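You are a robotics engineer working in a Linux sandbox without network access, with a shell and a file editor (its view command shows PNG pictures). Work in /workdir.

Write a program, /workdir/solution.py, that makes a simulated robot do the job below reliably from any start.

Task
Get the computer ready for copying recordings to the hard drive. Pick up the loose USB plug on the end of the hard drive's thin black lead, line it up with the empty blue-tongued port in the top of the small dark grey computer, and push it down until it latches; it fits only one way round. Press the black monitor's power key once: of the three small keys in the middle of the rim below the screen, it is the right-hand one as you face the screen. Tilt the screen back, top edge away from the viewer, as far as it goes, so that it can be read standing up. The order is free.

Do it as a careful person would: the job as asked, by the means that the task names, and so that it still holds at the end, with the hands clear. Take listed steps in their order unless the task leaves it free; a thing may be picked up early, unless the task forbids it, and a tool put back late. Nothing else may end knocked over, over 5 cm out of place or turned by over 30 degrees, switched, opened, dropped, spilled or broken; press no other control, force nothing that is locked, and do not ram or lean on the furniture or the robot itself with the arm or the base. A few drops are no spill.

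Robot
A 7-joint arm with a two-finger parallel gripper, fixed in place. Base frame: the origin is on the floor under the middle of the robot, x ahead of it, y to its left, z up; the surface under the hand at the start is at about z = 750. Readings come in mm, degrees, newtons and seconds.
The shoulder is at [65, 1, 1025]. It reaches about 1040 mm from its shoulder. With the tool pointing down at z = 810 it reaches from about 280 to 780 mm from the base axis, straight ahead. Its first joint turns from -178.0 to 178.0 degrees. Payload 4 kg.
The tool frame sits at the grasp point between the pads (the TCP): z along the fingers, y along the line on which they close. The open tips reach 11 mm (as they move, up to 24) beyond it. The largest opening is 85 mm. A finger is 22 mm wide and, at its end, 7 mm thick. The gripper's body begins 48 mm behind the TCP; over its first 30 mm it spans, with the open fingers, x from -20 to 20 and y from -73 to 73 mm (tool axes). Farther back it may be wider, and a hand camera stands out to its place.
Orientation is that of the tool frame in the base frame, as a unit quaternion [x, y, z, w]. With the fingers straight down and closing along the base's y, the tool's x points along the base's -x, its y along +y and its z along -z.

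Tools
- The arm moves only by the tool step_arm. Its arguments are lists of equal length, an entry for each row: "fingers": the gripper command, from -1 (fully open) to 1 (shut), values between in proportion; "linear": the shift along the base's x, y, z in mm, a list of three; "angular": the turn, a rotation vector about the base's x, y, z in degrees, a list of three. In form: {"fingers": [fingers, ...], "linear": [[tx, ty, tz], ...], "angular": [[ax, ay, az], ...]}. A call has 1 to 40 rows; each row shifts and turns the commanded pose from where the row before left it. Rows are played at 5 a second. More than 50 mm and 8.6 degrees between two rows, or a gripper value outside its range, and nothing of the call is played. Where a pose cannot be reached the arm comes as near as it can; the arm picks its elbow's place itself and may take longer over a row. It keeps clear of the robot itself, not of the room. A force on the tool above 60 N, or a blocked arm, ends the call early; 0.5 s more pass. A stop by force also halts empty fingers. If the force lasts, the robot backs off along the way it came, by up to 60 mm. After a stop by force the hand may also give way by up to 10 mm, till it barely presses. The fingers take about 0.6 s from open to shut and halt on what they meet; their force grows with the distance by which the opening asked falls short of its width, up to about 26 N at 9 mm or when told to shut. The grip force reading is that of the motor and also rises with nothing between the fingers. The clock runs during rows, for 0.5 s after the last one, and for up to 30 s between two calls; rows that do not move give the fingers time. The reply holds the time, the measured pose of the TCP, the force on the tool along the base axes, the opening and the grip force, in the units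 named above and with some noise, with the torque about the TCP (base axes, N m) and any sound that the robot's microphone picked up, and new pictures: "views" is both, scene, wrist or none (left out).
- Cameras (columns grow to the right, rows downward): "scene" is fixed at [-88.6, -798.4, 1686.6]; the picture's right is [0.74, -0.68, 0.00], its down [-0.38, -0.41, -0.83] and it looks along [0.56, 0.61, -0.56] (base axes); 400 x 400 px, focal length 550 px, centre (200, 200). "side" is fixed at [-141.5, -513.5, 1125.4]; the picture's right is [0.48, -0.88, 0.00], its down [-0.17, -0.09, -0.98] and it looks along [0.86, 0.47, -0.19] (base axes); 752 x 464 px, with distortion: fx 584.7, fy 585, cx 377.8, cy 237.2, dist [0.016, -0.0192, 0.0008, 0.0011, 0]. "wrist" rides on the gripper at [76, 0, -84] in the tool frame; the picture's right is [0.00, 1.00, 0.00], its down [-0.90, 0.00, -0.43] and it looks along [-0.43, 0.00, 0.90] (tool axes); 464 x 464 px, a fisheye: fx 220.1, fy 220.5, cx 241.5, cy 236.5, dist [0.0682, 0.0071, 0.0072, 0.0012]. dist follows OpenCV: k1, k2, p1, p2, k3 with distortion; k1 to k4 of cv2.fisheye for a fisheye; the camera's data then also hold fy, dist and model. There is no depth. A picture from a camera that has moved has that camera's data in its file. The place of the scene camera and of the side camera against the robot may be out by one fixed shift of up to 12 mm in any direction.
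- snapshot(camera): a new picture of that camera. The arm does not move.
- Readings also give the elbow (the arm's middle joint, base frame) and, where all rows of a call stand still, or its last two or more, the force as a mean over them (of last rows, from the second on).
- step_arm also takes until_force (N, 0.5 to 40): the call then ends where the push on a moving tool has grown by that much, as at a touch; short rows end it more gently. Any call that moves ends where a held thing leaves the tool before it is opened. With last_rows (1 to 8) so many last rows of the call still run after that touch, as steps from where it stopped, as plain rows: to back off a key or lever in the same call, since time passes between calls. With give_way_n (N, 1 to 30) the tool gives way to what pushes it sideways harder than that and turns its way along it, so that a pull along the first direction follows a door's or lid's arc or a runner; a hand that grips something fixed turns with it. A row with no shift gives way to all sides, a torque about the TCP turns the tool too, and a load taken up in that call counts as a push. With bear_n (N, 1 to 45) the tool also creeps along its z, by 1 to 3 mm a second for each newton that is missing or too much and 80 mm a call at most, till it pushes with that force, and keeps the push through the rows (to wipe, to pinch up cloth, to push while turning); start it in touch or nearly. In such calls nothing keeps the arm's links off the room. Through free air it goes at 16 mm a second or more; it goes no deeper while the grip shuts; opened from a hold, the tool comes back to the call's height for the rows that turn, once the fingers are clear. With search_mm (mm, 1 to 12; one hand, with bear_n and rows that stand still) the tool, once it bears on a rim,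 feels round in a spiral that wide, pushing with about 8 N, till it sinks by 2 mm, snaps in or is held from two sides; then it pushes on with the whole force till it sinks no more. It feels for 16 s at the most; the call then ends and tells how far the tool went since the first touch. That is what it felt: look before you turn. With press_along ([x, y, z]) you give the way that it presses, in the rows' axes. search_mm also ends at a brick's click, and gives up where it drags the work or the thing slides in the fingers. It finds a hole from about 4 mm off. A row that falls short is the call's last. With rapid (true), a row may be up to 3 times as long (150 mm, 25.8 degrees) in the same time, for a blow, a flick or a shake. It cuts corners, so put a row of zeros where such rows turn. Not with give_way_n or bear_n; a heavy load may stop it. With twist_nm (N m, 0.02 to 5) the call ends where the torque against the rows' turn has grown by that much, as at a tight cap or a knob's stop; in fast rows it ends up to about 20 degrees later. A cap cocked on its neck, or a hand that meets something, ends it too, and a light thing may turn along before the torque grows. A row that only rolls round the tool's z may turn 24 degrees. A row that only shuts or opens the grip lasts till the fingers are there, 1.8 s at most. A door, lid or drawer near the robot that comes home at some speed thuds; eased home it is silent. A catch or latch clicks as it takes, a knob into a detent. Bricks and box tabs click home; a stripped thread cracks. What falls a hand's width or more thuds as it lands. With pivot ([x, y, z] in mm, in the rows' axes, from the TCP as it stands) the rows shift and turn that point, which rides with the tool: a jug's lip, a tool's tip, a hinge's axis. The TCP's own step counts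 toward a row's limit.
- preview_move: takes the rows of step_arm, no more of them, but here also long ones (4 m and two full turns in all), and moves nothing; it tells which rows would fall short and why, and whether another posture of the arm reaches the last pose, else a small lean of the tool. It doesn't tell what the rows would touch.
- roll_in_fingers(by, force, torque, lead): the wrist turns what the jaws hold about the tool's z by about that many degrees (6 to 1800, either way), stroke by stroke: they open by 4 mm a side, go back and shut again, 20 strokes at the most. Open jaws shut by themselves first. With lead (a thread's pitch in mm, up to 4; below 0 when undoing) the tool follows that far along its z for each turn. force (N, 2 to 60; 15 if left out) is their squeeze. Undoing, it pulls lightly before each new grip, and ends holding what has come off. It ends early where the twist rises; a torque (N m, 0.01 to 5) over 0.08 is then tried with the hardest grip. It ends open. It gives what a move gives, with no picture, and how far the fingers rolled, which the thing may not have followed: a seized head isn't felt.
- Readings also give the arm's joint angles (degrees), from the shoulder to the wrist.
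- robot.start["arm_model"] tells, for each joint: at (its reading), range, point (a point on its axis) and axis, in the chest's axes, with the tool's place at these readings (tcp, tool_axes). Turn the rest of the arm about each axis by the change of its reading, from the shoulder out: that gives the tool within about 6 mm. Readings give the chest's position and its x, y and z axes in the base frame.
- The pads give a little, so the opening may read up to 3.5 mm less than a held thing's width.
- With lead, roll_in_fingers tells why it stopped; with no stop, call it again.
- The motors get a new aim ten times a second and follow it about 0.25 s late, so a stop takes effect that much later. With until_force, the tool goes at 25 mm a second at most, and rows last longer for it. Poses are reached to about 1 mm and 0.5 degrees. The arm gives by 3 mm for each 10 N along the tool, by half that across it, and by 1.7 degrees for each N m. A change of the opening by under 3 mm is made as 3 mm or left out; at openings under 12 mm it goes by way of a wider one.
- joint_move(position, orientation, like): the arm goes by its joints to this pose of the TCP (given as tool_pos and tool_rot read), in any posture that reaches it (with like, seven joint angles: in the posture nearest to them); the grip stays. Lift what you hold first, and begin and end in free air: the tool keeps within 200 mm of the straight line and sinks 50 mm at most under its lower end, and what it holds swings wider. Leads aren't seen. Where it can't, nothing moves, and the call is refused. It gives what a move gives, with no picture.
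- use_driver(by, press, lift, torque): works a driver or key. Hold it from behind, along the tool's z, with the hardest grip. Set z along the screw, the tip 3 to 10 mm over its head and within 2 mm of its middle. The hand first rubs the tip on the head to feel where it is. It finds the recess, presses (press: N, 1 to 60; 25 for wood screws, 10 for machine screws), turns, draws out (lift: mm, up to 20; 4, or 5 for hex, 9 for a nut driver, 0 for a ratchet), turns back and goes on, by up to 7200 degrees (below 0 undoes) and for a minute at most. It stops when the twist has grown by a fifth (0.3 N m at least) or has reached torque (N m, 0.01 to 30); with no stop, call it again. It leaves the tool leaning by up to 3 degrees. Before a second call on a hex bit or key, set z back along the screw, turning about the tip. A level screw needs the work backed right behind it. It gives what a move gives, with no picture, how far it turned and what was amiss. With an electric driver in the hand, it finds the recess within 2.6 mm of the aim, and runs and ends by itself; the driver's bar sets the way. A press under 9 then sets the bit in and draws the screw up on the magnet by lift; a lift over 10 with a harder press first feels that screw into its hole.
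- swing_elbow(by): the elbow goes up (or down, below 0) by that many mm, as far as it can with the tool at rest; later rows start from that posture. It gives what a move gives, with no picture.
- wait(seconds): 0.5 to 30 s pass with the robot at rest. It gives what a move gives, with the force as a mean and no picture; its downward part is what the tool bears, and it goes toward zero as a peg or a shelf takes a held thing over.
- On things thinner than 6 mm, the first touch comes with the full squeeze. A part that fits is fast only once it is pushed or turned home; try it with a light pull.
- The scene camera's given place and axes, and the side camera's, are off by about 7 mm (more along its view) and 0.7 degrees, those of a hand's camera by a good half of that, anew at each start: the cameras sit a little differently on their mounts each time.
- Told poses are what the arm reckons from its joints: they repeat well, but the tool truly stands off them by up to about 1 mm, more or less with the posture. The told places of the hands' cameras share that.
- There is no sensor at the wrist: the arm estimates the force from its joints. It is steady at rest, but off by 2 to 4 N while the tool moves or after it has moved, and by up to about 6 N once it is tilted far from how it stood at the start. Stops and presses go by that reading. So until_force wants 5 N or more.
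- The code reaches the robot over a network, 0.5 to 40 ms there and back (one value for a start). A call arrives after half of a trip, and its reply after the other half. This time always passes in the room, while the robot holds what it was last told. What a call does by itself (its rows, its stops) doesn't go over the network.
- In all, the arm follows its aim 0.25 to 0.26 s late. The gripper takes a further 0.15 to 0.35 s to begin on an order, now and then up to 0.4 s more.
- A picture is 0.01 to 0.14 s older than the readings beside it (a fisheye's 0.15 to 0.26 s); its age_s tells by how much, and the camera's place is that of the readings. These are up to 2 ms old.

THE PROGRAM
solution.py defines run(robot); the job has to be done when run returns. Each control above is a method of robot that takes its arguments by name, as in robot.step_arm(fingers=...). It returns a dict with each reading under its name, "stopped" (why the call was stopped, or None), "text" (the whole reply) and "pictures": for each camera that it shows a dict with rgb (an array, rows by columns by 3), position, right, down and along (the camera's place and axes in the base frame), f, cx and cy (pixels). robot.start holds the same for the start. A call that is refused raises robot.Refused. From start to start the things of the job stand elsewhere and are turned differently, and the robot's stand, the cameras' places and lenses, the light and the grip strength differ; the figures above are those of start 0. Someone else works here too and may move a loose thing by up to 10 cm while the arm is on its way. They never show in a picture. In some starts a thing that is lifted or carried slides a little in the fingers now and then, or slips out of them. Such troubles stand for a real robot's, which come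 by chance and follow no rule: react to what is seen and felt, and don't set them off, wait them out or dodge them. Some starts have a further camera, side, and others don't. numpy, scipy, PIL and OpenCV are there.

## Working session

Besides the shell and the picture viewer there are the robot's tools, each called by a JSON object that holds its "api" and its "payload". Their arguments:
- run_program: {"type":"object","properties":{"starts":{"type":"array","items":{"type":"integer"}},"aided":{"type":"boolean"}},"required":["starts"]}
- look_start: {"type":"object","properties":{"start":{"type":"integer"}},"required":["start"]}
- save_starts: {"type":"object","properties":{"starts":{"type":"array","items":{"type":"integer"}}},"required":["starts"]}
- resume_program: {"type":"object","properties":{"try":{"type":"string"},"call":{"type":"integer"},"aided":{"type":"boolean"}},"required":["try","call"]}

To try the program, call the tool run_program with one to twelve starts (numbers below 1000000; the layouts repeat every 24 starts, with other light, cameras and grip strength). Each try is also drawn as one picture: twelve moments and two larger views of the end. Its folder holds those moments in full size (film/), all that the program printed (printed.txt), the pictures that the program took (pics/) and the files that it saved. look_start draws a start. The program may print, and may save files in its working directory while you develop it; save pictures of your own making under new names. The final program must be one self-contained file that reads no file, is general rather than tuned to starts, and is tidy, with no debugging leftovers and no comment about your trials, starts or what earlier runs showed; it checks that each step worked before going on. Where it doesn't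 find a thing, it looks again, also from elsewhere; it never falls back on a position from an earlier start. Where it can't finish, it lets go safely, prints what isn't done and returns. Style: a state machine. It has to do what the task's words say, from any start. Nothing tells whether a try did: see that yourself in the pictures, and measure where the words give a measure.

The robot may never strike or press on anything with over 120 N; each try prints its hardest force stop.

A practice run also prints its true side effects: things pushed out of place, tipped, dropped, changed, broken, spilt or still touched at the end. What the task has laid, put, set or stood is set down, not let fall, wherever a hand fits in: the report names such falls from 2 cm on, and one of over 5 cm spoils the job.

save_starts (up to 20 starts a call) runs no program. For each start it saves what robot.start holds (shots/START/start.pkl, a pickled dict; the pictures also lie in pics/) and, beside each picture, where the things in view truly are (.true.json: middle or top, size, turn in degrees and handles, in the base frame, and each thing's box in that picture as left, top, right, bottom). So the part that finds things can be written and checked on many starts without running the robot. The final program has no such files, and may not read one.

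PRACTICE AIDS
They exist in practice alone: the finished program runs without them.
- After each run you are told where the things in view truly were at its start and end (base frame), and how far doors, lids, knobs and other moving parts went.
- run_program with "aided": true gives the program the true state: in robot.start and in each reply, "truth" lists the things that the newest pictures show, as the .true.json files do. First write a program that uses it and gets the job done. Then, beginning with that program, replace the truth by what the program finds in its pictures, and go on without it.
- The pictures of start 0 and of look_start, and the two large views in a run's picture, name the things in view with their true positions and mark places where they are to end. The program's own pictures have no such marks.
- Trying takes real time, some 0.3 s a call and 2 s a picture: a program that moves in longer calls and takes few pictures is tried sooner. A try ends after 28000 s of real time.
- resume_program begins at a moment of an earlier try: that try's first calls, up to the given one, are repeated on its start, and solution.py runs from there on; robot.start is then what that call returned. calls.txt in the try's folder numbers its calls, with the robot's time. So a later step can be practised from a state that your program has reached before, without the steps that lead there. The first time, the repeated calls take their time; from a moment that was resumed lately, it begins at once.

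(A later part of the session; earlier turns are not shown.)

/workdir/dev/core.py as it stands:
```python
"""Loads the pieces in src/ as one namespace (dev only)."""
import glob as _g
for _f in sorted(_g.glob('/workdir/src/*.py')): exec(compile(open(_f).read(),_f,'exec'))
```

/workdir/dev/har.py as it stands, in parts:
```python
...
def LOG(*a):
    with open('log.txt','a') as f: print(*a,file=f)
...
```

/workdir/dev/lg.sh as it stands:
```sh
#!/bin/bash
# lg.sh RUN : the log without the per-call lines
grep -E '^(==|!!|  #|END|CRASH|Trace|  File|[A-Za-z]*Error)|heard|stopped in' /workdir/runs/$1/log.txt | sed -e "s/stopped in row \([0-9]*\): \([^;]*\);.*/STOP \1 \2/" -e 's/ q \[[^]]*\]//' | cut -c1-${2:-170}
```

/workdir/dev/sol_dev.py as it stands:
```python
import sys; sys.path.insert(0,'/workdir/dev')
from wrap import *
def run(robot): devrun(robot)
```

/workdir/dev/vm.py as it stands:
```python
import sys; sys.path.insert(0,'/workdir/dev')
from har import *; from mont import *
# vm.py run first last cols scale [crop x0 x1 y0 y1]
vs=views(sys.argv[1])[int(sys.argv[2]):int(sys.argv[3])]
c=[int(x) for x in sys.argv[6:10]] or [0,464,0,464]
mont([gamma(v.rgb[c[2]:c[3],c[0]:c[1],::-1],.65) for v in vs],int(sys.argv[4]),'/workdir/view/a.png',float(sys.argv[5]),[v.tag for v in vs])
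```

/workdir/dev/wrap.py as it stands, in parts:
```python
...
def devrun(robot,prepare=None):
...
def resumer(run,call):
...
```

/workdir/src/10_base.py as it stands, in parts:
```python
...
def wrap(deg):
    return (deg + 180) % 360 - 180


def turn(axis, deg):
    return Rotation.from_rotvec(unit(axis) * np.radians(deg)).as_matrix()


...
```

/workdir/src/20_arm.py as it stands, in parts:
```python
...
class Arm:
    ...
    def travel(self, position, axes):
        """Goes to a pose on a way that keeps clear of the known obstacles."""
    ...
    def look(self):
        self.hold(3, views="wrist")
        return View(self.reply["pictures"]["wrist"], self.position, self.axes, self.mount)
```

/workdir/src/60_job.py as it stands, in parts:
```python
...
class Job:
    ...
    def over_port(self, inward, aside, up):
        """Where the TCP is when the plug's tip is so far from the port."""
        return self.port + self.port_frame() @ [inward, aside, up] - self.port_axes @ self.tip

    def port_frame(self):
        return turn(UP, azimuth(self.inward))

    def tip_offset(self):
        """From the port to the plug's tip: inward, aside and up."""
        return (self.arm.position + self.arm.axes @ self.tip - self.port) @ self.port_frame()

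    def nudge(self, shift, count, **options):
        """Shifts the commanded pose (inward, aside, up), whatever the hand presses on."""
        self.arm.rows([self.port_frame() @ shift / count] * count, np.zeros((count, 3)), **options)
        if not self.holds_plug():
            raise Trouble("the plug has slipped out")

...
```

View /workdir/runs/034_start10/film.png

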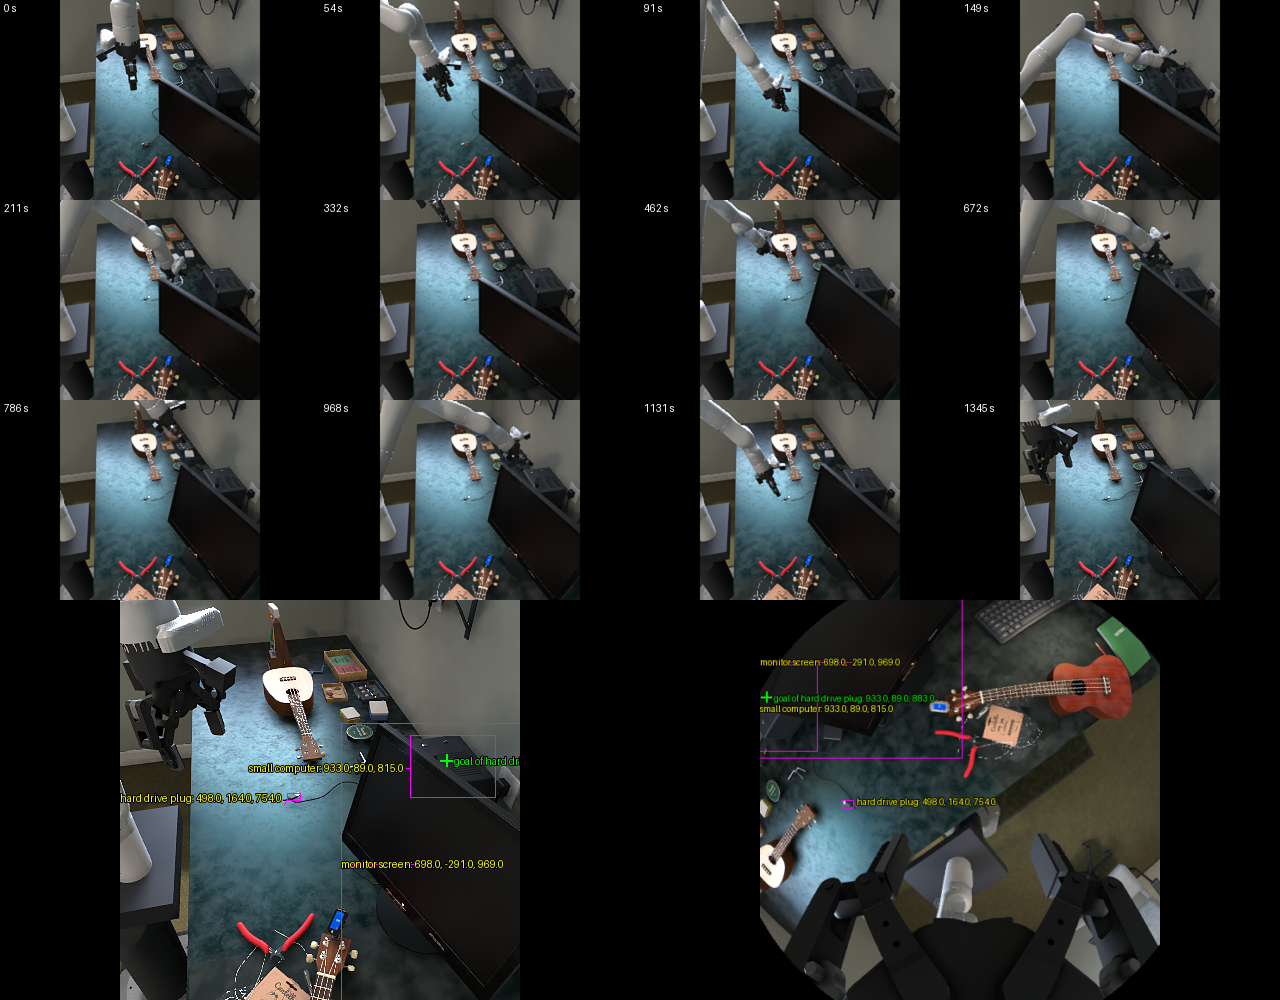

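```bash
cd /workdir && sed -n '/^166 /,/^174 /p' runs/034_start10/log.txt | cut -c1-130; grep -E "^(17[0-4]) " runs/034_start10/calls.txt | cut -c1-260; sed -n '/^59 step/,/^67 /p' runs/034_start10/log.txt | cut -c1-130; python dev/vm.py 034_start10 10 17 4 1
```

```text
166 step_ 342.1 [258.6, -354.4, 914.9] F [-1.0, 1.4, -0.1] o 84.8 0.0 q [-64, 12, 0, 125, -8, 24, 16]   PIC
  # plug [498.0, 164.0, 754.0] [750.0, 758.0] in tool [-316.5 -498.4   58.3]
  # find_plug 1.1 [ 455.5 -264.6  750. ] 66
167 joint 346.0 [481.0, -403.9, 906.6] F [0.4, 1.8, -0.1] o 84.8 0.0 q [-46, 28, 0, 112, -47, 5, 52]   
168 step_ 347.1 [480.7, -403.9, 907.0] F [0.6, 1.7, 0.0] o 84.8 0.1 q [-46, 28, 0, 112, -47, 5, 52]   PIC
  # plug [498.0, 164.0, 754.0] [750.0, 758.0] in tool [-375.3 -444.8  -86.8]
  # find_plug 1.52 [ 648.9 -321.1  750. ] 318
169 joint 351.2 [434.9, -365.8, 1057.1] F [-0.1, 1.6, 1.1] o 84.8 0.2 q [-47, 8, 1, 108, -11, 28, 15]   
170 joint 354.7 [315.3, -265.0, 1268.8] F [-0.1, 2.0, 0.2] o 84.8 0.1 q [-44, -8, 2, 78, 1, 85, 0]   
171 joint 357.2 [626.6, -183.4, 1078.5] F [-16.3, -3.3, 35.1] o 85.5 1.9 q [-15, 31, 1, 60, 3, 77, -12]   
172 joint 358.2 [627.4, -184.7, 1078.8] F [-10.6, 1.7, 6.9] o 85.5 1.3 q [-14, 32, 3, 58, 4, 80, -14] the force on the tool passed
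173 joint 359.4 [658.2, -164.1, 1078.2] F [-14.9, 8.8, 13.9] o 85.2 0.9 q [-9, 39, 5, 46, 6, 86, -20] the force on the tool passed
174 joint 361.3 [665.7, -165.4, 1079.1] F [-4.1, 0.2, 10.3] o 85.5 1.3 q [-8, 34, 4, 56, 8, 76, -24] the force on the tool passed 
170 354.7 s joint_move
171 357.2 s joint_move
172 358.2 s joint_move
173 359.4 s joint_move
174 361.3 s joint_move
59 step_ 119.6 [489.3, 153.8, 778.2] F [-1.2, 1.7, -0.6] o 8.1 25.8 q [-11, 44, -24, 111, -14, 24, -88]   
== bring_plug call 59
60 step_ 121.5 [488.6, 153.9, 857.7] F [0.0, 3.2, -1.8] o 8.1 26.0 q [-11, 34, -23, 108, -15, 37, -90]   
61 step_ 125.5 [497.2, 47.0, 910.3] F [-1.1, 2.2, -0.1] o 8.1 26.4 q [-18, 31, -37, 98, 22, 58, -21]   
62 step_ 129.4 [797.4, 75.7, 1030.9] F [-2.0, 4.3, -1.4] o 8.1 25.8 q [-8, 35, -24, 83, 41, 20, -33]   
63 step_ 130.5 [797.0, 75.3, 1031.1] F [-2.0, 3.8, -1.3] o 8.1 26.5 q [-8, 35, -23, 83, 41, 20, -33]   PIC
  # plug [812.0, 77.0, 1013.0] [989.0, 1038.0] in tool [-3.4 -0.1 23.3]
  # find_port 0.75 [962.8 157.6 880. ] 179.0
64 step_ 133.3 [891.7, 159.9, 964.3] F [-2.1, 3.9, -1.5] o 8.1 26.0 q [42, 60, 50, 80, 23, -15, -65]   
65 step_ 134.8 [942.0, 158.0, 938.5] F [-2.2, 3.4, 0.4] o 8.1 25.7 q [35, 66, 45, 68, 24, -10, -66]   
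== feel_for_hole call 65
66 step_ 136.1 [946.7, 158.5, 920.8] F [-1.6, 2.5, -1.4] o 8.1 25.2 q [35, 68, 46, 66, 22, -11, -66]   
67 step_ 139.8 [946.6, 158.8, 914.2] F [-1.4, 2.7, 0.4] o 8.1 25.6 q [35, 69, 46, 67, 21, -12, -65] stopped in row 16: the force o
```

View /workdir/view/a.png

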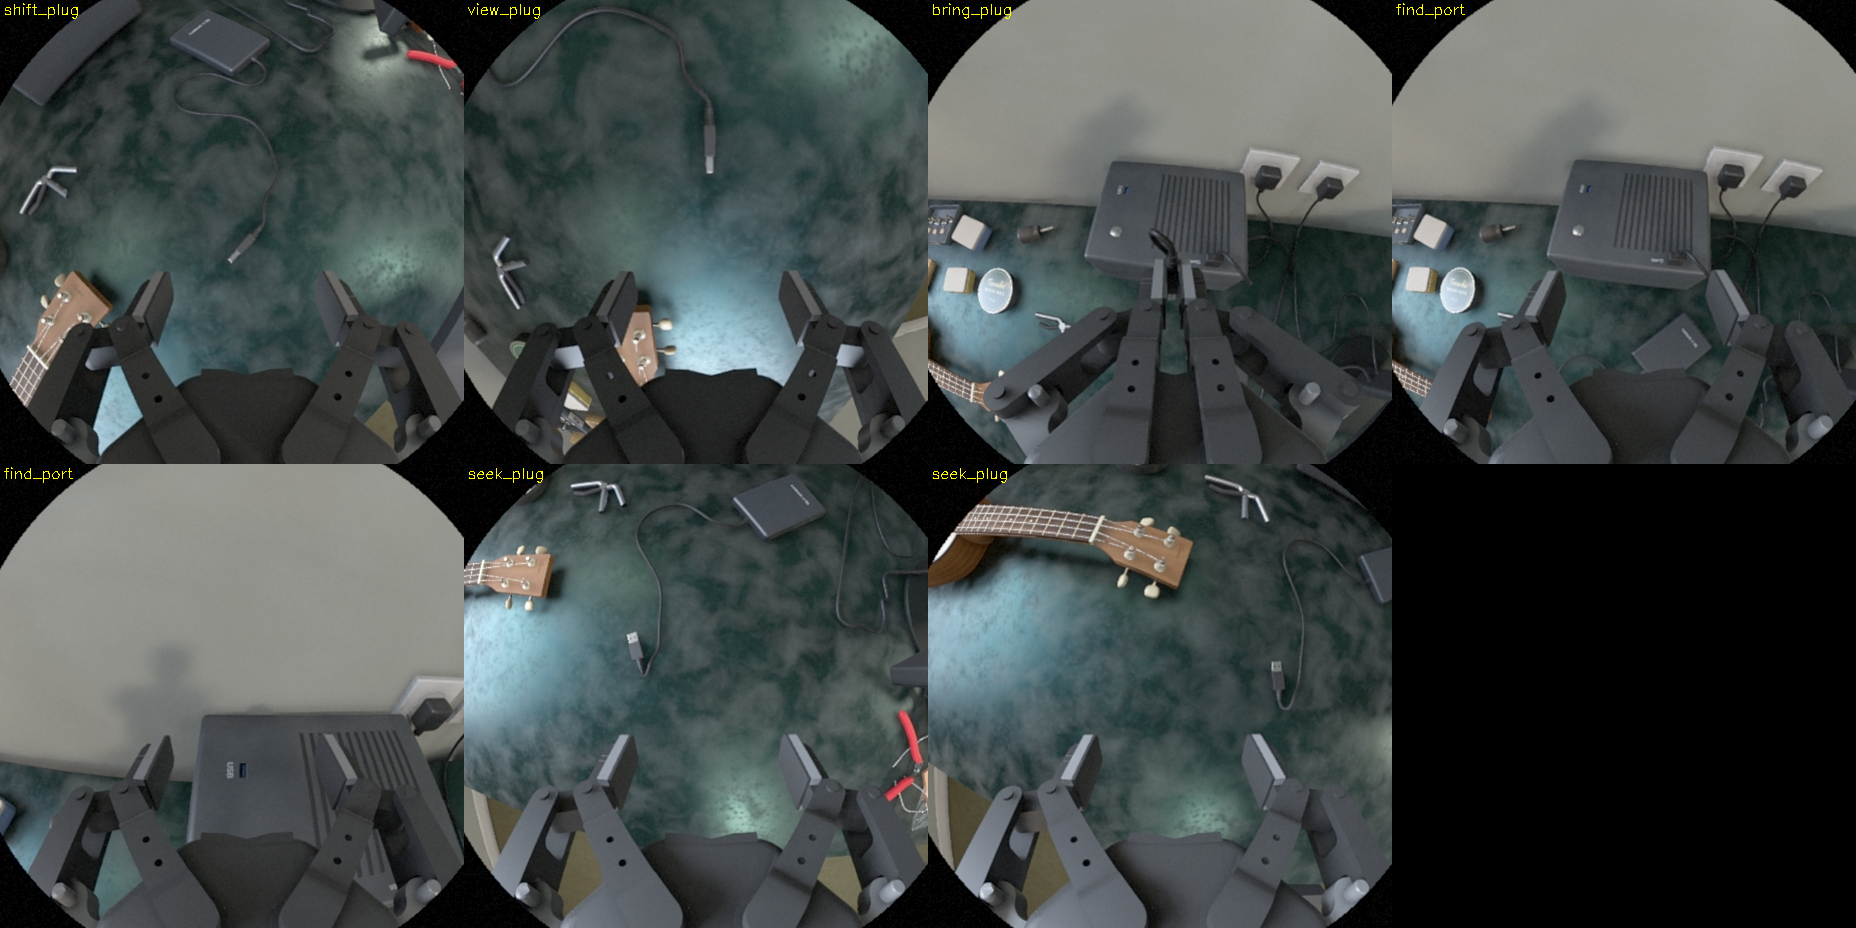

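```bash
cd /workdir
cat > solution.py <<'E'
import sys; sys.path.insert(0,'/workdir/dev')
from wrap import *
from core import *
def prep(job):
    resumer('034_start10',65)(job); a=job.arm; j=job
    def exp():
        a.aim=a.position,a.axes
        a.travel(j.over_port(-50,0,50),j.port_axes); a.go(j.over_port(0,0,20),j.port_axes,12)
        R0=j.port_axes; left=j.port_frame()[:,1]
        def F(): return (np.array(a.reply['contact_force'])@j.port_frame())
        for tilt,aside,pre,start in [(0,.5,3,2),(0,-.5,3,2),(0,1.5,3,2),(0,.5,3,-11),(10,.5,2.5,-13),(10,-.7,2.5,-13),(10,1.7,2.5,-13),(-10,.5,2.5,4),(-10,-.7,2.5,4),(-10,1.7,2.5,4)]:
            j.port_axes=turn(left,tilt)@R0; way=-np.sign(start+4)
            a.go(j.over_port(start,aside,6),j.port_axes,6); F0=F()
            j.nudge([0,0,-12],16,until_force=5); j.nudge([0,0,-pre],2); out=[j.tip_offset()]; fs=[F()-F0]
            for k in range(9):
                j.nudge([1.8*way,0,0],3); out.append(j.tip_offset()); fs.append(F()-F0)
                if 1.8*(k+1)-way*(out[-1][0]-out[0][0])>8: break
            out=np.array(out); fs=np.array(fs)
            LOG('  # ---',tilt,aside,pre,start)
            for nm,v in ('h',out[:,0]),('s',out[:,1]),('z',out[:,2]),('Fh',fs[:,0]),('Fz',fs[:,2]): LOG('  #',nm,v)
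            j.nudge([-way*max(0,1.8*(k+1)-way*(out[-1][0]-out[0][0])-2),0,0],2); j.nudge([0,0,12],4)
        a.look()
    return exp
def run(robot): devrun(robot,prep)
E
```

```text
(no output)
```

{"api": "resume_program", "payload": {"try": "034_start10", "call": 63, "aided": true}}

```text
start 10: the program ran to its end; ended at 319 s after 144 calls; force stops 0; side effects: usb plug is still touched; drive lead is still touched; picture: runs/035_start10/film.png
truly, at the start (base frame, mm): hard drive plug middle [442.0, -159.0, 757.0], turned 33.0 degrees; small computer middle [933.0, 89.0, 815.0], turned 179.0 degrees; monitor power key middle [621.0, -348.0, 820.0], slid to -0.0 (shut 0.0, open 1.0); monitor screen middle [636.0, -334.0, 962.0], turned to 0.0 degrees (shut -15.0, open 4.0); tuner display middle [516.0, -295.0, 800.0], turned to -0.0 degrees (shut -150.0, open 150.0); monitor dimmer key middle [599.0, -312.0, 820.0], slid to -0.0 (shut 0.0, open 1.0); pliers handle middle [433.0, -278.0, 758.0], turned to -0.0 degrees (shut 0.0, open 62.0); clip tuner middle [513.0, -304.0, 774.0], turned -26.0 degrees; side cutting pliers middle [352.0, -279.0, 757.0], turned -90.0 degrees; mahogany ukulele c string tuning peg middle [460.0, -318.0, 768.0], turned to -0.0 degrees (shut 0.0, open 360.0); mahogany ukulele g string tuning peg middle [445.0, -349.0, 776.0], turned to -0.0 degrees (shut 0.0, open 360.0); medium white string offcut middle [422.0, -297.0, 752.0]; monitor brighter key middle [610.0, -330.0, 820.0], slid to -0.0 (shut 0.0, open 1.0); long white string offcut middle [314.0, -342.0, 754.0]; medium white string offcut middle [336.0, -358.0, 756.0]; hard drive lead middle [540.0, -27.0, 753.0]
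truly, at the end (base frame, mm): hard drive plug middle [949.0, 159.0, 913.0], turned 179.0 degrees; small computer middle [933.0, 89.0, 815.0], turned 179.0 degrees; monitor power key middle [621.0, -348.0, 820.0], slid to -0.0 (shut 0.0, open 1.0); monitor screen middle [636.0, -334.0, 962.0], turned to 0.0 degrees (shut -15.0, open 4.0); computer power button middle [893.0, 160.0, 881.0], slid to -0.0 (shut 0.0, open 2.0); hard drive lead middle [827.0, 119.0, 849.0]; video plug middle [861.0, 30.0, 895.0], turned 179.0 degrees; computer plug middle [1018.0, -60.0, 880.0], turned -90.0 degrees; stubby screwdriver middle [925.0, 370.0, 766.0], turned -65.0 degrees; capo lever middle [739.0, 265.0, 755.0], turned to 0.0 degrees (shut 0.0, open -24.0); ukulele capo middle [732.0, 292.0, 755.0], turned -90.0 degrees; computer cord middle [954.0, -79.0, 781.0]; external hard drive middle [737.0, 9.0, 758.0], turned -140.0 degrees; wax tin lid middle [785.0, 435.0, 768.0], turned -90.0 degrees; wax tin middle [785.0, 435.0, 760.0], turned -90.0 degrees; monitor plug middle [1018.0, -180.0, 880.0], turned -90.0 degrees
truly, parts that move: monitor power key slides from 0 (shut) to 1 (open) mm: -0 at the start, -0 to -0 on the way, -0 at the end; monitor screen turns from -15 (shut) to 4 (open) degrees: 0 at the start, 0 to 0 on the way, 0 at the end; tuner display turns from -150 (shut) to 150 (open) degrees: -0 at the start, -0 to -0 on the way, -0 at the end; monitor dimmer key slides from 0 (shut) to 1 (open) mm: -0 at the start, -0 to -0 on the way, -0 at the end; pliers handle turns from 0 (shut) to 62 (open) degrees: -0 at the start, -0 to -0 on the way, -0 at the end; mahogany ukulele c string tuning peg turns from 0 (shut) to 360 (open) degrees: -0 at the start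, -0 to -0 on the way, -0 at the end; mahogany ukulele g string tuning peg turns from 0 (shut) to 360 (open) degrees: -0 at the start, -0 to -0 on the way, -0 at the end; monitor brighter key slides from 0 (shut) to 1 (open) mm: -0 at the start, -0 to -0 on the way, -0 at the end
END ['the plug is not latched in its port', 'the power key is not pressed', 'the screen is not tilted back']
```

```bash
cd /workdir && ls && ls runs | tail -5 && cat dev/lg.sh && dev/lg.sh 035_start10 | head -120
```

```text
dev
pics
runs
shots
solution.py
src
start0
view
033_start118
033_start143
033_start96
034_start10
035_start10
#!/bin/bash
# lg.sh RUN : the log without the per-call lines
grep -E '^(==|!!|  #|END|CRASH|Trace|  File|[A-Za-z]*Error)|heard|stopped in' /workdir/runs/$1/log.txt | sed -e "s/stopped in row \([0-9]*\): \([^;]*\);.*/STOP \1 \2/" -e 's/ q \[[^]]*\]//' | cut -c1-${2:-170}
== exp call 0
5 step_ 142.3 [943.7, 158.6, 914.3] F [-0.6, 3.1, 0.8] o 8.1 26.0 STOP 14 the force on the tool changed by as much as was asked
  # --- 0 0.5 3 2
  # h [  1.8   1.7  -0.5  -1.8  -4.2  -4.2  -5.6  -7.   -9.  -11. ]
  # s [-0.  -0.   0.1  0.  -0.3 -0.4 -0.2 -0.2 -0.3 -0.1]
  # z [ 0.4  0.4  0.6  0.4 -2.4 -2.4 -2.3 -2.  -2.1 -1.9]
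  # Fh [0.1 2.  1.9 3.1 3.2 6.1 8.2 8.  7.8 6.6]
  # Fz [2.5 2.4 3.2 3.3 1.9 1.2 0.7 0.9 1.1 0.4]
19 step_ 160.0 [943.8, 157.6, 914.6] F [-1.6, 2.5, 0.5] o 8.1 25.6 STOP 14 the force on the tool changed by as much as was asked
  # --- 0 -0.5 3 2
  # h [  2.2   2.1  -1.   -2.6  -4.9  -5.5  -8.3 -11.1 -11.7 -11.8]
  # s [-0.4 -0.5 -0.6 -0.6 -0.8 -0.7 -0.8  0.  -0.2 -0.3]
  # z [ 0.9  1.   0.4 -0.2 -0.7 -0.7 -1.5 -2.3 -2.6 -2.5]
  # Fh [-0.2  2.9 -0.1  1.2  0.7  2.1  1.   0.5  1.6  5.6]
  # Fz [ 4.   3.4  4.3  2.9  3.5  3.6  3.2  2.   0.8 -0.1]
33 step_ 177.5 [943.9, 160.5, 914.4] F [-3.3, 3.8, 0.6] o 8.1 26.0 STOP 14 the force on the tool changed by as much as was asked
  # --- 0 1.5 3 2
  # h [  2.3   1.9  -0.3  -1.7  -3.7  -5.   -7.4  -9.  -11.4 -12.7]
  # s [2.2 2.2 1.9 1.7 1.4 1.4 1.4 1.9 1.4 1.8]
  # z [0.8 0.9 0.6 0.6 0.7 0.8 0.8 0.7 0.6 0.6]
  # Fh [-0.5  2.1  2.8  2.5  3.   3.7  3.8  4.1  4.   4. ]
  # Fz [3.9 3.4 3.1 4.2 3.5 3.1 3.8 4.  4.1 4.3]
47 step_ 195.3 [930.5, 159.1, 910.9] F [-2.7, 2.9, 0.5] o 8.1 26.3 STOP 16 the force on the tool changed by as much as was asked
  # --- 0 0.5 3 -11
  # h [-11.  -10.9  -9.5  -6.8  -6.   -4.2  -1.5  -0.3   1.3   3.8]
  # s [0.2 0.2 0.5 1.  1.  0.8 0.6 0.8 0.6 0.9]
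  # z [-2.7 -2.6 -2.1 -1.4 -1.2 -0.7 -0.1 -0.2  0.3  0.4]
  # Fh [-1.4 -5.5 -7.9 -7.4 -8.  -7.7 -7.1 -7.6 -6.8 -6.3]
  # Fz [3.6 4.5 5.9 5.4 6.  6.  6.6 6.3 6.5 6.7]
61 step_ 213.8 [934.9, 157.6, 917.2] F [-1.3, 3.7, 1.3] o 8.1 25.8 STOP 15 the force on the tool changed by as much as was asked
  # --- 10 0.5 2.5 -13
  # h [-12.4 -11.   -9.1  -8.   -6.   -5.3  -4.5  -2.8  -1.4   0.4]
  # s [-0.7 -0.6 -0.4 -0.7 -0.3 -0.2 -0.2 -0.  -0.2 -0.2]
  # z [ 0.4  0.3  0.2  0.  -2.4 -2.7 -2.6 -2.5 -2.6 -2.9]
  # Fh [ 0.8 -1.7 -1.6 -1.2 -1.3 -3.  -6.9 -7.4 -7.3 -7.3]
  # Fz [4.  5.2 5.5 4.3 2.5 2.1 2.7 2.9 3.  2.7]
75 step_ 232.0 [935.1, 158.6, 917.7] F [-2.2, 3.9, 0.5] o 8.1 25.9 STOP 13 the force on the tool changed by as much as was asked
  # --- 10 -0.7 2.5 -13
  # h [-12.6 -12.   -9.6  -8.   -5.7  -4.4  -2.4  -0.4   1.    1. ]
  # s [-0.1 -0.  -0.1  0.2  0.1 -0.2  0.3 -0.  -0.1 -0.2]
  # z [ 0.9  0.8  0.2 -0.1 -0.9 -1.  -1.8 -1.9 -1.9 -1.9]
  # Fh [-1.2 -3.4 -2.2 -2.3 -1.6 -1.1 -0.8 -0.9 -1.2 -5.6]
  # Fz [ 3.   3.4  2.9  2.8  1.   1.5  0.9 -0.5 -1.   0. ]
89 step_ 249.4 [935.1, 160.3, 917.6] F [-3.1, 3.9, 0.1] o 8.1 25.5 STOP 13 the force on the tool changed by as much as was asked
  # --- 10 1.7 2.5 -13
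  # h [-12.5 -10.8  -9.7  -8.4  -6.1  -4.   -2.5  -1.    0.6   2.9]
  # s [1.6 1.3 1.6 1.2 1.6 1.4 1.6 1.7 1.7 1.5]
  # z [0.9 0.7 0.7 0.5 0.3 0.6 0.4 0.3 0.3 0.2]
  # Fh [-0.9 -2.2 -3.1 -3.  -3.4 -3.1 -3.2 -2.9 -2.5 -2.9]
  # Fz [2.5 4.1 4.3 4.6 3.5 4.1 4.  3.8 4.3 4.7]
103 step_ 268.9 [940.5, 158.3, 907.4] F [-1.8, 3.6, -0.3] o 8.1 25.5 STOP 16 the force on the tool changed by as much as was asked
  # --- -10 0.5 2.5 4
  # h [ 4.3  3.2  2.7  2.1  0.4 -1.6 -3.6 -5.2 -6.7 -8.7]
  # s [-0.2 -0.  -0.  -0.   0.  -0.1 -0.2 -0.1 -0.3 -0. ]
  # z [-2.2 -2.7 -2.9 -2.6 -2.3 -2.4 -2.3 -2.3 -2.5 -2.8]
  # Fh [0.  3.2 5.4 8.3 8.1 8.2 8.4 7.7 7.6 7.5]
  # Fz [3.1 3.5 3.2 3.  2.9 2.6 2.7 3.  3.  2.9]
117 step_ 287.0 [939.6, 157.9, 910.0] F [-3.3, 2.9, 0.2] o 8.1 25.5 STOP 13 the force on the tool changed by as much as was asked
  # --- -10 -0.7 2.5 4
  # h [  3.4   3.2   0.5  -1.2  -4.   -5.6  -7.   -8.9  -9.9 -10.2]
  # s [-0.7 -0.8 -0.4 -0.7 -0.7 -0.4 -0.4 -0.6 -0.8 -0.8]
  # z [ 0.4  0.3 -0.6 -1.4 -2.2 -2.8 -1.9 -1.8 -2.  -1.4]
  # Fh [-1.5  0.4 -0.3 -0.5 -2.2 -0.1 -0.3  0.2  0.2  4. ]
  # Fz [4.1 4.2 4.4 3.9 2.3 1.1 1.5 1.2 1.1 1.5]
131 step_ 305.0 [940.0, 160.0, 909.8] F [-4.1, 3.7, 0.7] o 8.1 26.2 STOP 16 the force on the tool changed by as much as was asked
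  # --- -10 1.7 2.5 4
  # h [  4.6   3.8   2.6   0.2  -1.8  -2.9  -4.8  -7.   -9.3 -10.5]
  # s [1.2 1.2 1.3 1.3 1.  0.9 1.  1.2 1.2 1. ]
  # z [ 0.5  0.4  0.3  0.4  0.3  0.3  0.2 -0.1  0.   0. ]
  # Fh [-1.9  1.6  1.8  1.   2.1  3.3  3.5  2.8  4.3  3.4]
  # Fz [2.2 1.3 1.4 2.6 2.4 2.2 2.5 3.4 1.9 1.1]
  # plug [949.0, 159.0, 913.0] [889.0, 937.0] in tool [-0.9  0.4 25.6]
END ['the plug is not latched in its port', 'the power key is not pressed', 'the screen is not tilted back']
```

```bash
cd /workdir && wc -l src/*.py && cat src/10_base.py src/20_arm.py
```

```text
  122 src/10_base.py
  138 src/20_arm.py
  111 src/25_plan.py
  114 src/30_tops.py
   82 src/40_plug.py
  499 src/60_job.py
 1066 total
import collections
import contextlib
import itertools

import cv2
import numpy as np
from scipy import ndimage
from scipy.optimize import least_squares
from scipy.spatial.transform import Rotation

UP = np.array([0.0, 0.0, 1.0])
DESK = 750.0


# ---------------------------------------------------------------- geometry

def unit(v):
    v = np.asarray(v, float)
    return v / np.linalg.norm(v)


def level(v):
    """The horizontal part of a vector."""
    return np.asarray(v, float) * [1, 1, 0]


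def heading(deg):
    return np.array([np.cos(np.radians(deg)), np.sin(np.radians(deg)), 0.0])


def azimuth(v):
    return np.degrees(np.arctan2(v[1], v[0]))


def wrap(deg):
    return (deg + 180) % 360 - 180


def turn(axis, deg):
    return Rotation.from_rotvec(unit(axis) * np.radians(deg)).as_matrix()


def frame(z, x):
    """Tool axes (as columns) with the fingers along z and the camera on the side x."""
    z = unit(z)
    x = unit(np.asarray(x, float) - z * np.dot(x, z))
    return np.column_stack([x, np.cross(z, x), z])


def leaning(az, lean):
    """Tool axes that point down, raised by `lean` degrees toward `az`, with the camera on top."""
    return turn(heading(az - 90), lean) @ frame(-UP, heading(az))


def corners(*spans):
    return np.array(list(itertools.product(*spans)), float)


# ---------------------------------------------------------------- cameras

# Corner points (tool frame) of what the hand camera sees of an open finger, and of the palm.
FINGER_OUTLINES = [corners((-12, 12), (41, 53), (13, -28)),
                   np.vstack([corners((20,), (36, 76), (-26,)), corners((20,), (4, 90), (-80,))])]
PALM_OUTLINE = corners((22,), (-45, 45), (-66, -95))


class View:
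    """A picture of the hand's fisheye, with the tool's pose and the camera's mount on the tool."""

    def __init__(self, picture, tcp, tool, mount):
        self.picture, self.rgb = picture, picture["rgb"]
        self.focal = np.array([picture["f"], picture["fy"]])
        self.centre = np.array([picture["cx"], picture["cy"]]) - 0.5
        self.dist = picture["dist"]
        self.tcp, self.tool = tcp, tool
        self.position, self.axes = tcp + tool @ mount[0], tool @ mount[1]

    def clear(self):
        """1 where the picture shows the room, 0 on the lens's rim and on the open hand."""
        mask = np.zeros(self.rgb.shape[:2], np.float32)
        cv2.circle(mask, np.rint(self.centre).astype(int).tolist(), int(1.15 * self.focal[0]), 1, -1)
        for outline in [PALM_OUTLINE] + [o * [1, side, 1] for o in FINGER_OUTLINES for side in (-1, 1)]:
            hull = cv2.convexHull(np.rint(self.project(self.tcp + outline @ self.tool.T)).astype(np.int32))
            cv2.fillConvexPoly(mask, hull, 0)
        return cv2.erode(mask, np.ones((7, 7)), borderValue=0)

    def project(self, points):
        q = (np.asarray(points, float) - self.position) @ self.axes
        r = np.hypot(q[..., 0], q[..., 1]) + 1e-9
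        a = np.arctan2(r, q[..., 2])
        k, s = self.dist, a * a
        bent = a * (1 + s * (k[0] + s * (k[1] + s * (k[2] + s * k[3]))))
        return self.centre + self.focal * q[..., :2] * (bent / r)[..., None]

    def ray(self, uv):
        """The direction in which a pixel looks."""
        m = (np.asarray(uv, float) - self.centre) / self.focal
        bent, k = np.hypot(*m) + 1e-9, self.dist
        a = bent
        for _ in range(8):
            s = a * a
            a = bent / (1 + s * (k[0] + s * (k[1] + s * (k[2] + s * k[3]))))
        return self.axes @ np.r_[m / bent * np.sin(a), np.cos(a)]

    def sample(self, image, points):
        """The values of an image of this view at an array (rows, columns, 3) of points."""
        uv = self.project(points).astype(np.float32)
        return cv2.remap(image, uv[..., 0], uv[..., 1], cv2.INTER_LINEAR)

    def pixel_size(self, point):
        return np.linalg.norm(point - self.position) / self.focal[0]


def plane_grid(centre, half, step, ex=(1, 0, 0), ey=(0, 1, 0)):
    """Points of a square patch; columns run along ex and rows along ey."""
    n = int(round(half / step))
    s = np.arange(-n, n + 1) * step
    return centre + s[None, :, None] * np.asarray(ex) + s[:, None, None] * np.asarray(ey)


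def blur(image, sigma):
    return cv2.GaussianBlur(image, (0, 0), sigma)


# ---------------------------------------------------------------- the arm and its camera

class Trouble(Exception):
    """A step did not work out as it should."""


# The hand camera's nominal mount, and four holes in the open fingers' links (tool frame).
MOUNT = np.array([76.0, 0.0, -84.0])
MOUNT_AXES = turn([0, 1, 0], -25.5) @ np.array([[0, -1, 0], [1, 0, 0], [0, 0, 1.0]])
LINK_HOLES = np.array([[18, -29.95, -54], [18, -24.2, -60.65], [18, 29.95, -54], [18, 24.2, -60.65]])


def mounting(error):
    """The camera's place and axes in the tool frame, given its shift (mm) and turn (degrees)."""
    return MOUNT + error[:3], MOUNT_AXES @ Rotation.from_rotvec(np.radians(error[3:])).as_matrix()


def mount_error(picture):
    """How far the camera sits off its nominal mount, from where it sees the holes."""
    def holes(error, shifts=0):
        return View(picture, np.zeros(3), np.eye(3), mounting(error)).project(LINK_HOLES - shifts)

    grey = np.log(picture["rgb"].astype(np.float32).mean(2) + 8)
    dark = blur(grey, 4.5) - blur(grey, 1.8)
    across = np.arange(-14, 14.1, 0.7)
    uv = holes(np.zeros(6), (corners(across, across, np.arange(-24, 24.1, 1.5)) @ MOUNT_AXES.T)[:, None])
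    depth = ndimage.map_coordinates(dark, [uv[..., 1], uv[..., 0]], order=1)
    seen = []
    for u, v in np.rint(uv[(np.minimum(depth, 0.15).sum(1) + depth.min(1)).argmax()]).astype(int):
        row, col = np.unravel_index(dark[v - 4:v + 5, u - 4:u + 5].argmax(), (9, 9))
        u, v = u + col - 4, v + row - 4
        seen.append([u + summit(dark[v, u - 1:u + 2]), v + summit(dark[v - 1:v + 2, u])])
    return least_squares(lambda e: np.r_[(holes(e) - seen).ravel() / 0.4, e[3:] / 0.25], np.zeros(6)).x


def summit(three):
    """Where the parabola through three neighbouring values peaks, counted from the middle one."""
    a, b, c = three
    return float(np.clip(0.5 * (a - c) / min(a - 2 * b + c, -1e-9), -1, 1))


class Arm:
    """Moves to absolute poses and keeps the latest readings."""

    def __init__(self, robot):
        self.robot, self.reply, self.fingers = robot, robot.start, -1.0
        self.mount, self.heard = mounting(np.zeros(6)), ""
        self.planner = Planner(robot.start)
        self.aim = self.position, self.axes

    @property
    def position(self):
        return np.array(self.reply["tool_pos"], float)

    @property
    def axes(self):
        return Rotation.from_quat(self.reply["tool_rot"]).as_matrix()

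    @property
    def joints(self):
        return np.array(self.reply["joint angles"], float)

    @property
    def opening(self):
        return self.reply["opening"]

    def rows(self, linear, angular, **options):
        self.reply = self.robot.step_arm(
            fingers=[self.fingers] * len(linear), linear=np.asarray(linear).tolist(),
            angular=np.asarray(angular).tolist(), **options)
        self.heard += "".join(line for line in self.reply["text"].splitlines() if line.startswith("heard"))
        position, axes = self.aim
        for spin in Rotation.from_rotvec(np.radians(angular)).as_matrix():
            axes = spin @ axes
        self.aim = position + np.sum(linear, 0), axes
        if self.reply["stopped"] or "bear_n" in options or np.linalg.norm(self.aim[0] - self.position) > 8:
            self.aim = self.position, self.axes
        return self.reply["stopped"]

    def hold(self, count, **options):
        return self.rows(np.zeros((count, 3)), np.zeros((count, 3)), **options)

    def move(self, position=None, axes=None, step=35.0, **options):
        """A straight move; returns why it was stopped, or None."""
        self.aim = (self.aim[0] + self.position) / 2, self.axes
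        shift = np.zeros(3) if position is None else position - self.aim[0]
        spin = np.zeros(3) if axes is None else np.degrees(
            Rotation.from_matrix(axes @ self.aim[1].T).as_rotvec())
        count = int(max(np.linalg.norm(shift) / step, np.linalg.norm(spin) / 6)) + 1
        for done in range(0, count, 40):
            n = min(40, count - done)
            if self.rows([shift / count] * n, [spin / count] * n, **options):
                break
        return self.reply["stopped"]

    def go(self, position, axes=None, step=35.0):
        """A move through free air that has to arrive."""
        for _ in range(3):
            if self.move(position, axes, step):
                raise Trouble(self.reply["stopped"])
            if np.linalg.norm(position - self.position) < 1.5:
                return
            self.aim = self.position, self.axes
        if np.linalg.norm(position - self.position) > 5:
            raise Trouble("a pose is out of reach")

    def follow(self, route, position, axes):
        """Goes by the joints along a list of postures, the last of which reaches the given pose."""
        stops = []
        for a, b in zip(route, route[1:]):
            stops += list(np.linspace(a, b, int(np.abs(b - a).max() / 60) + 2)[1:])
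        for joints in stops:
            place, turned = (position, axes) if joints is stops[-1] else self.planner.forward(joints)[:2]
            self.reply = self.robot.joint_move(
                position=place.tolist(), like=joints.tolist(),
                orientation=Rotation.from_matrix(turned).as_quat().tolist())
            self.aim = self.position, self.axes
            if self.reply["stopped"]:
                raise Trouble(self.reply["stopped"])

    def travel(self, position, axes):
        """Goes to a pose on a way that keeps clear of the known obstacles."""
        for goal in self.planner.postures(position, axes, self.joints):
            route = self.planner.route(self.joints, goal)
            if route:
                with contextlib.suppress(self.robot.Refused):
                    return self.follow(route, position, axes)
        raise Trouble("no free way to a pose")

    def grip(self, opening, count=5):
        self.fingers = 1 - 2 * opening / 85
        return self.hold(count)

    def look(self):
        self.hold(3, views="wrist")
        return View(self.reply["pictures"]["wrist"], self.position, self.axes, self.mount)
```

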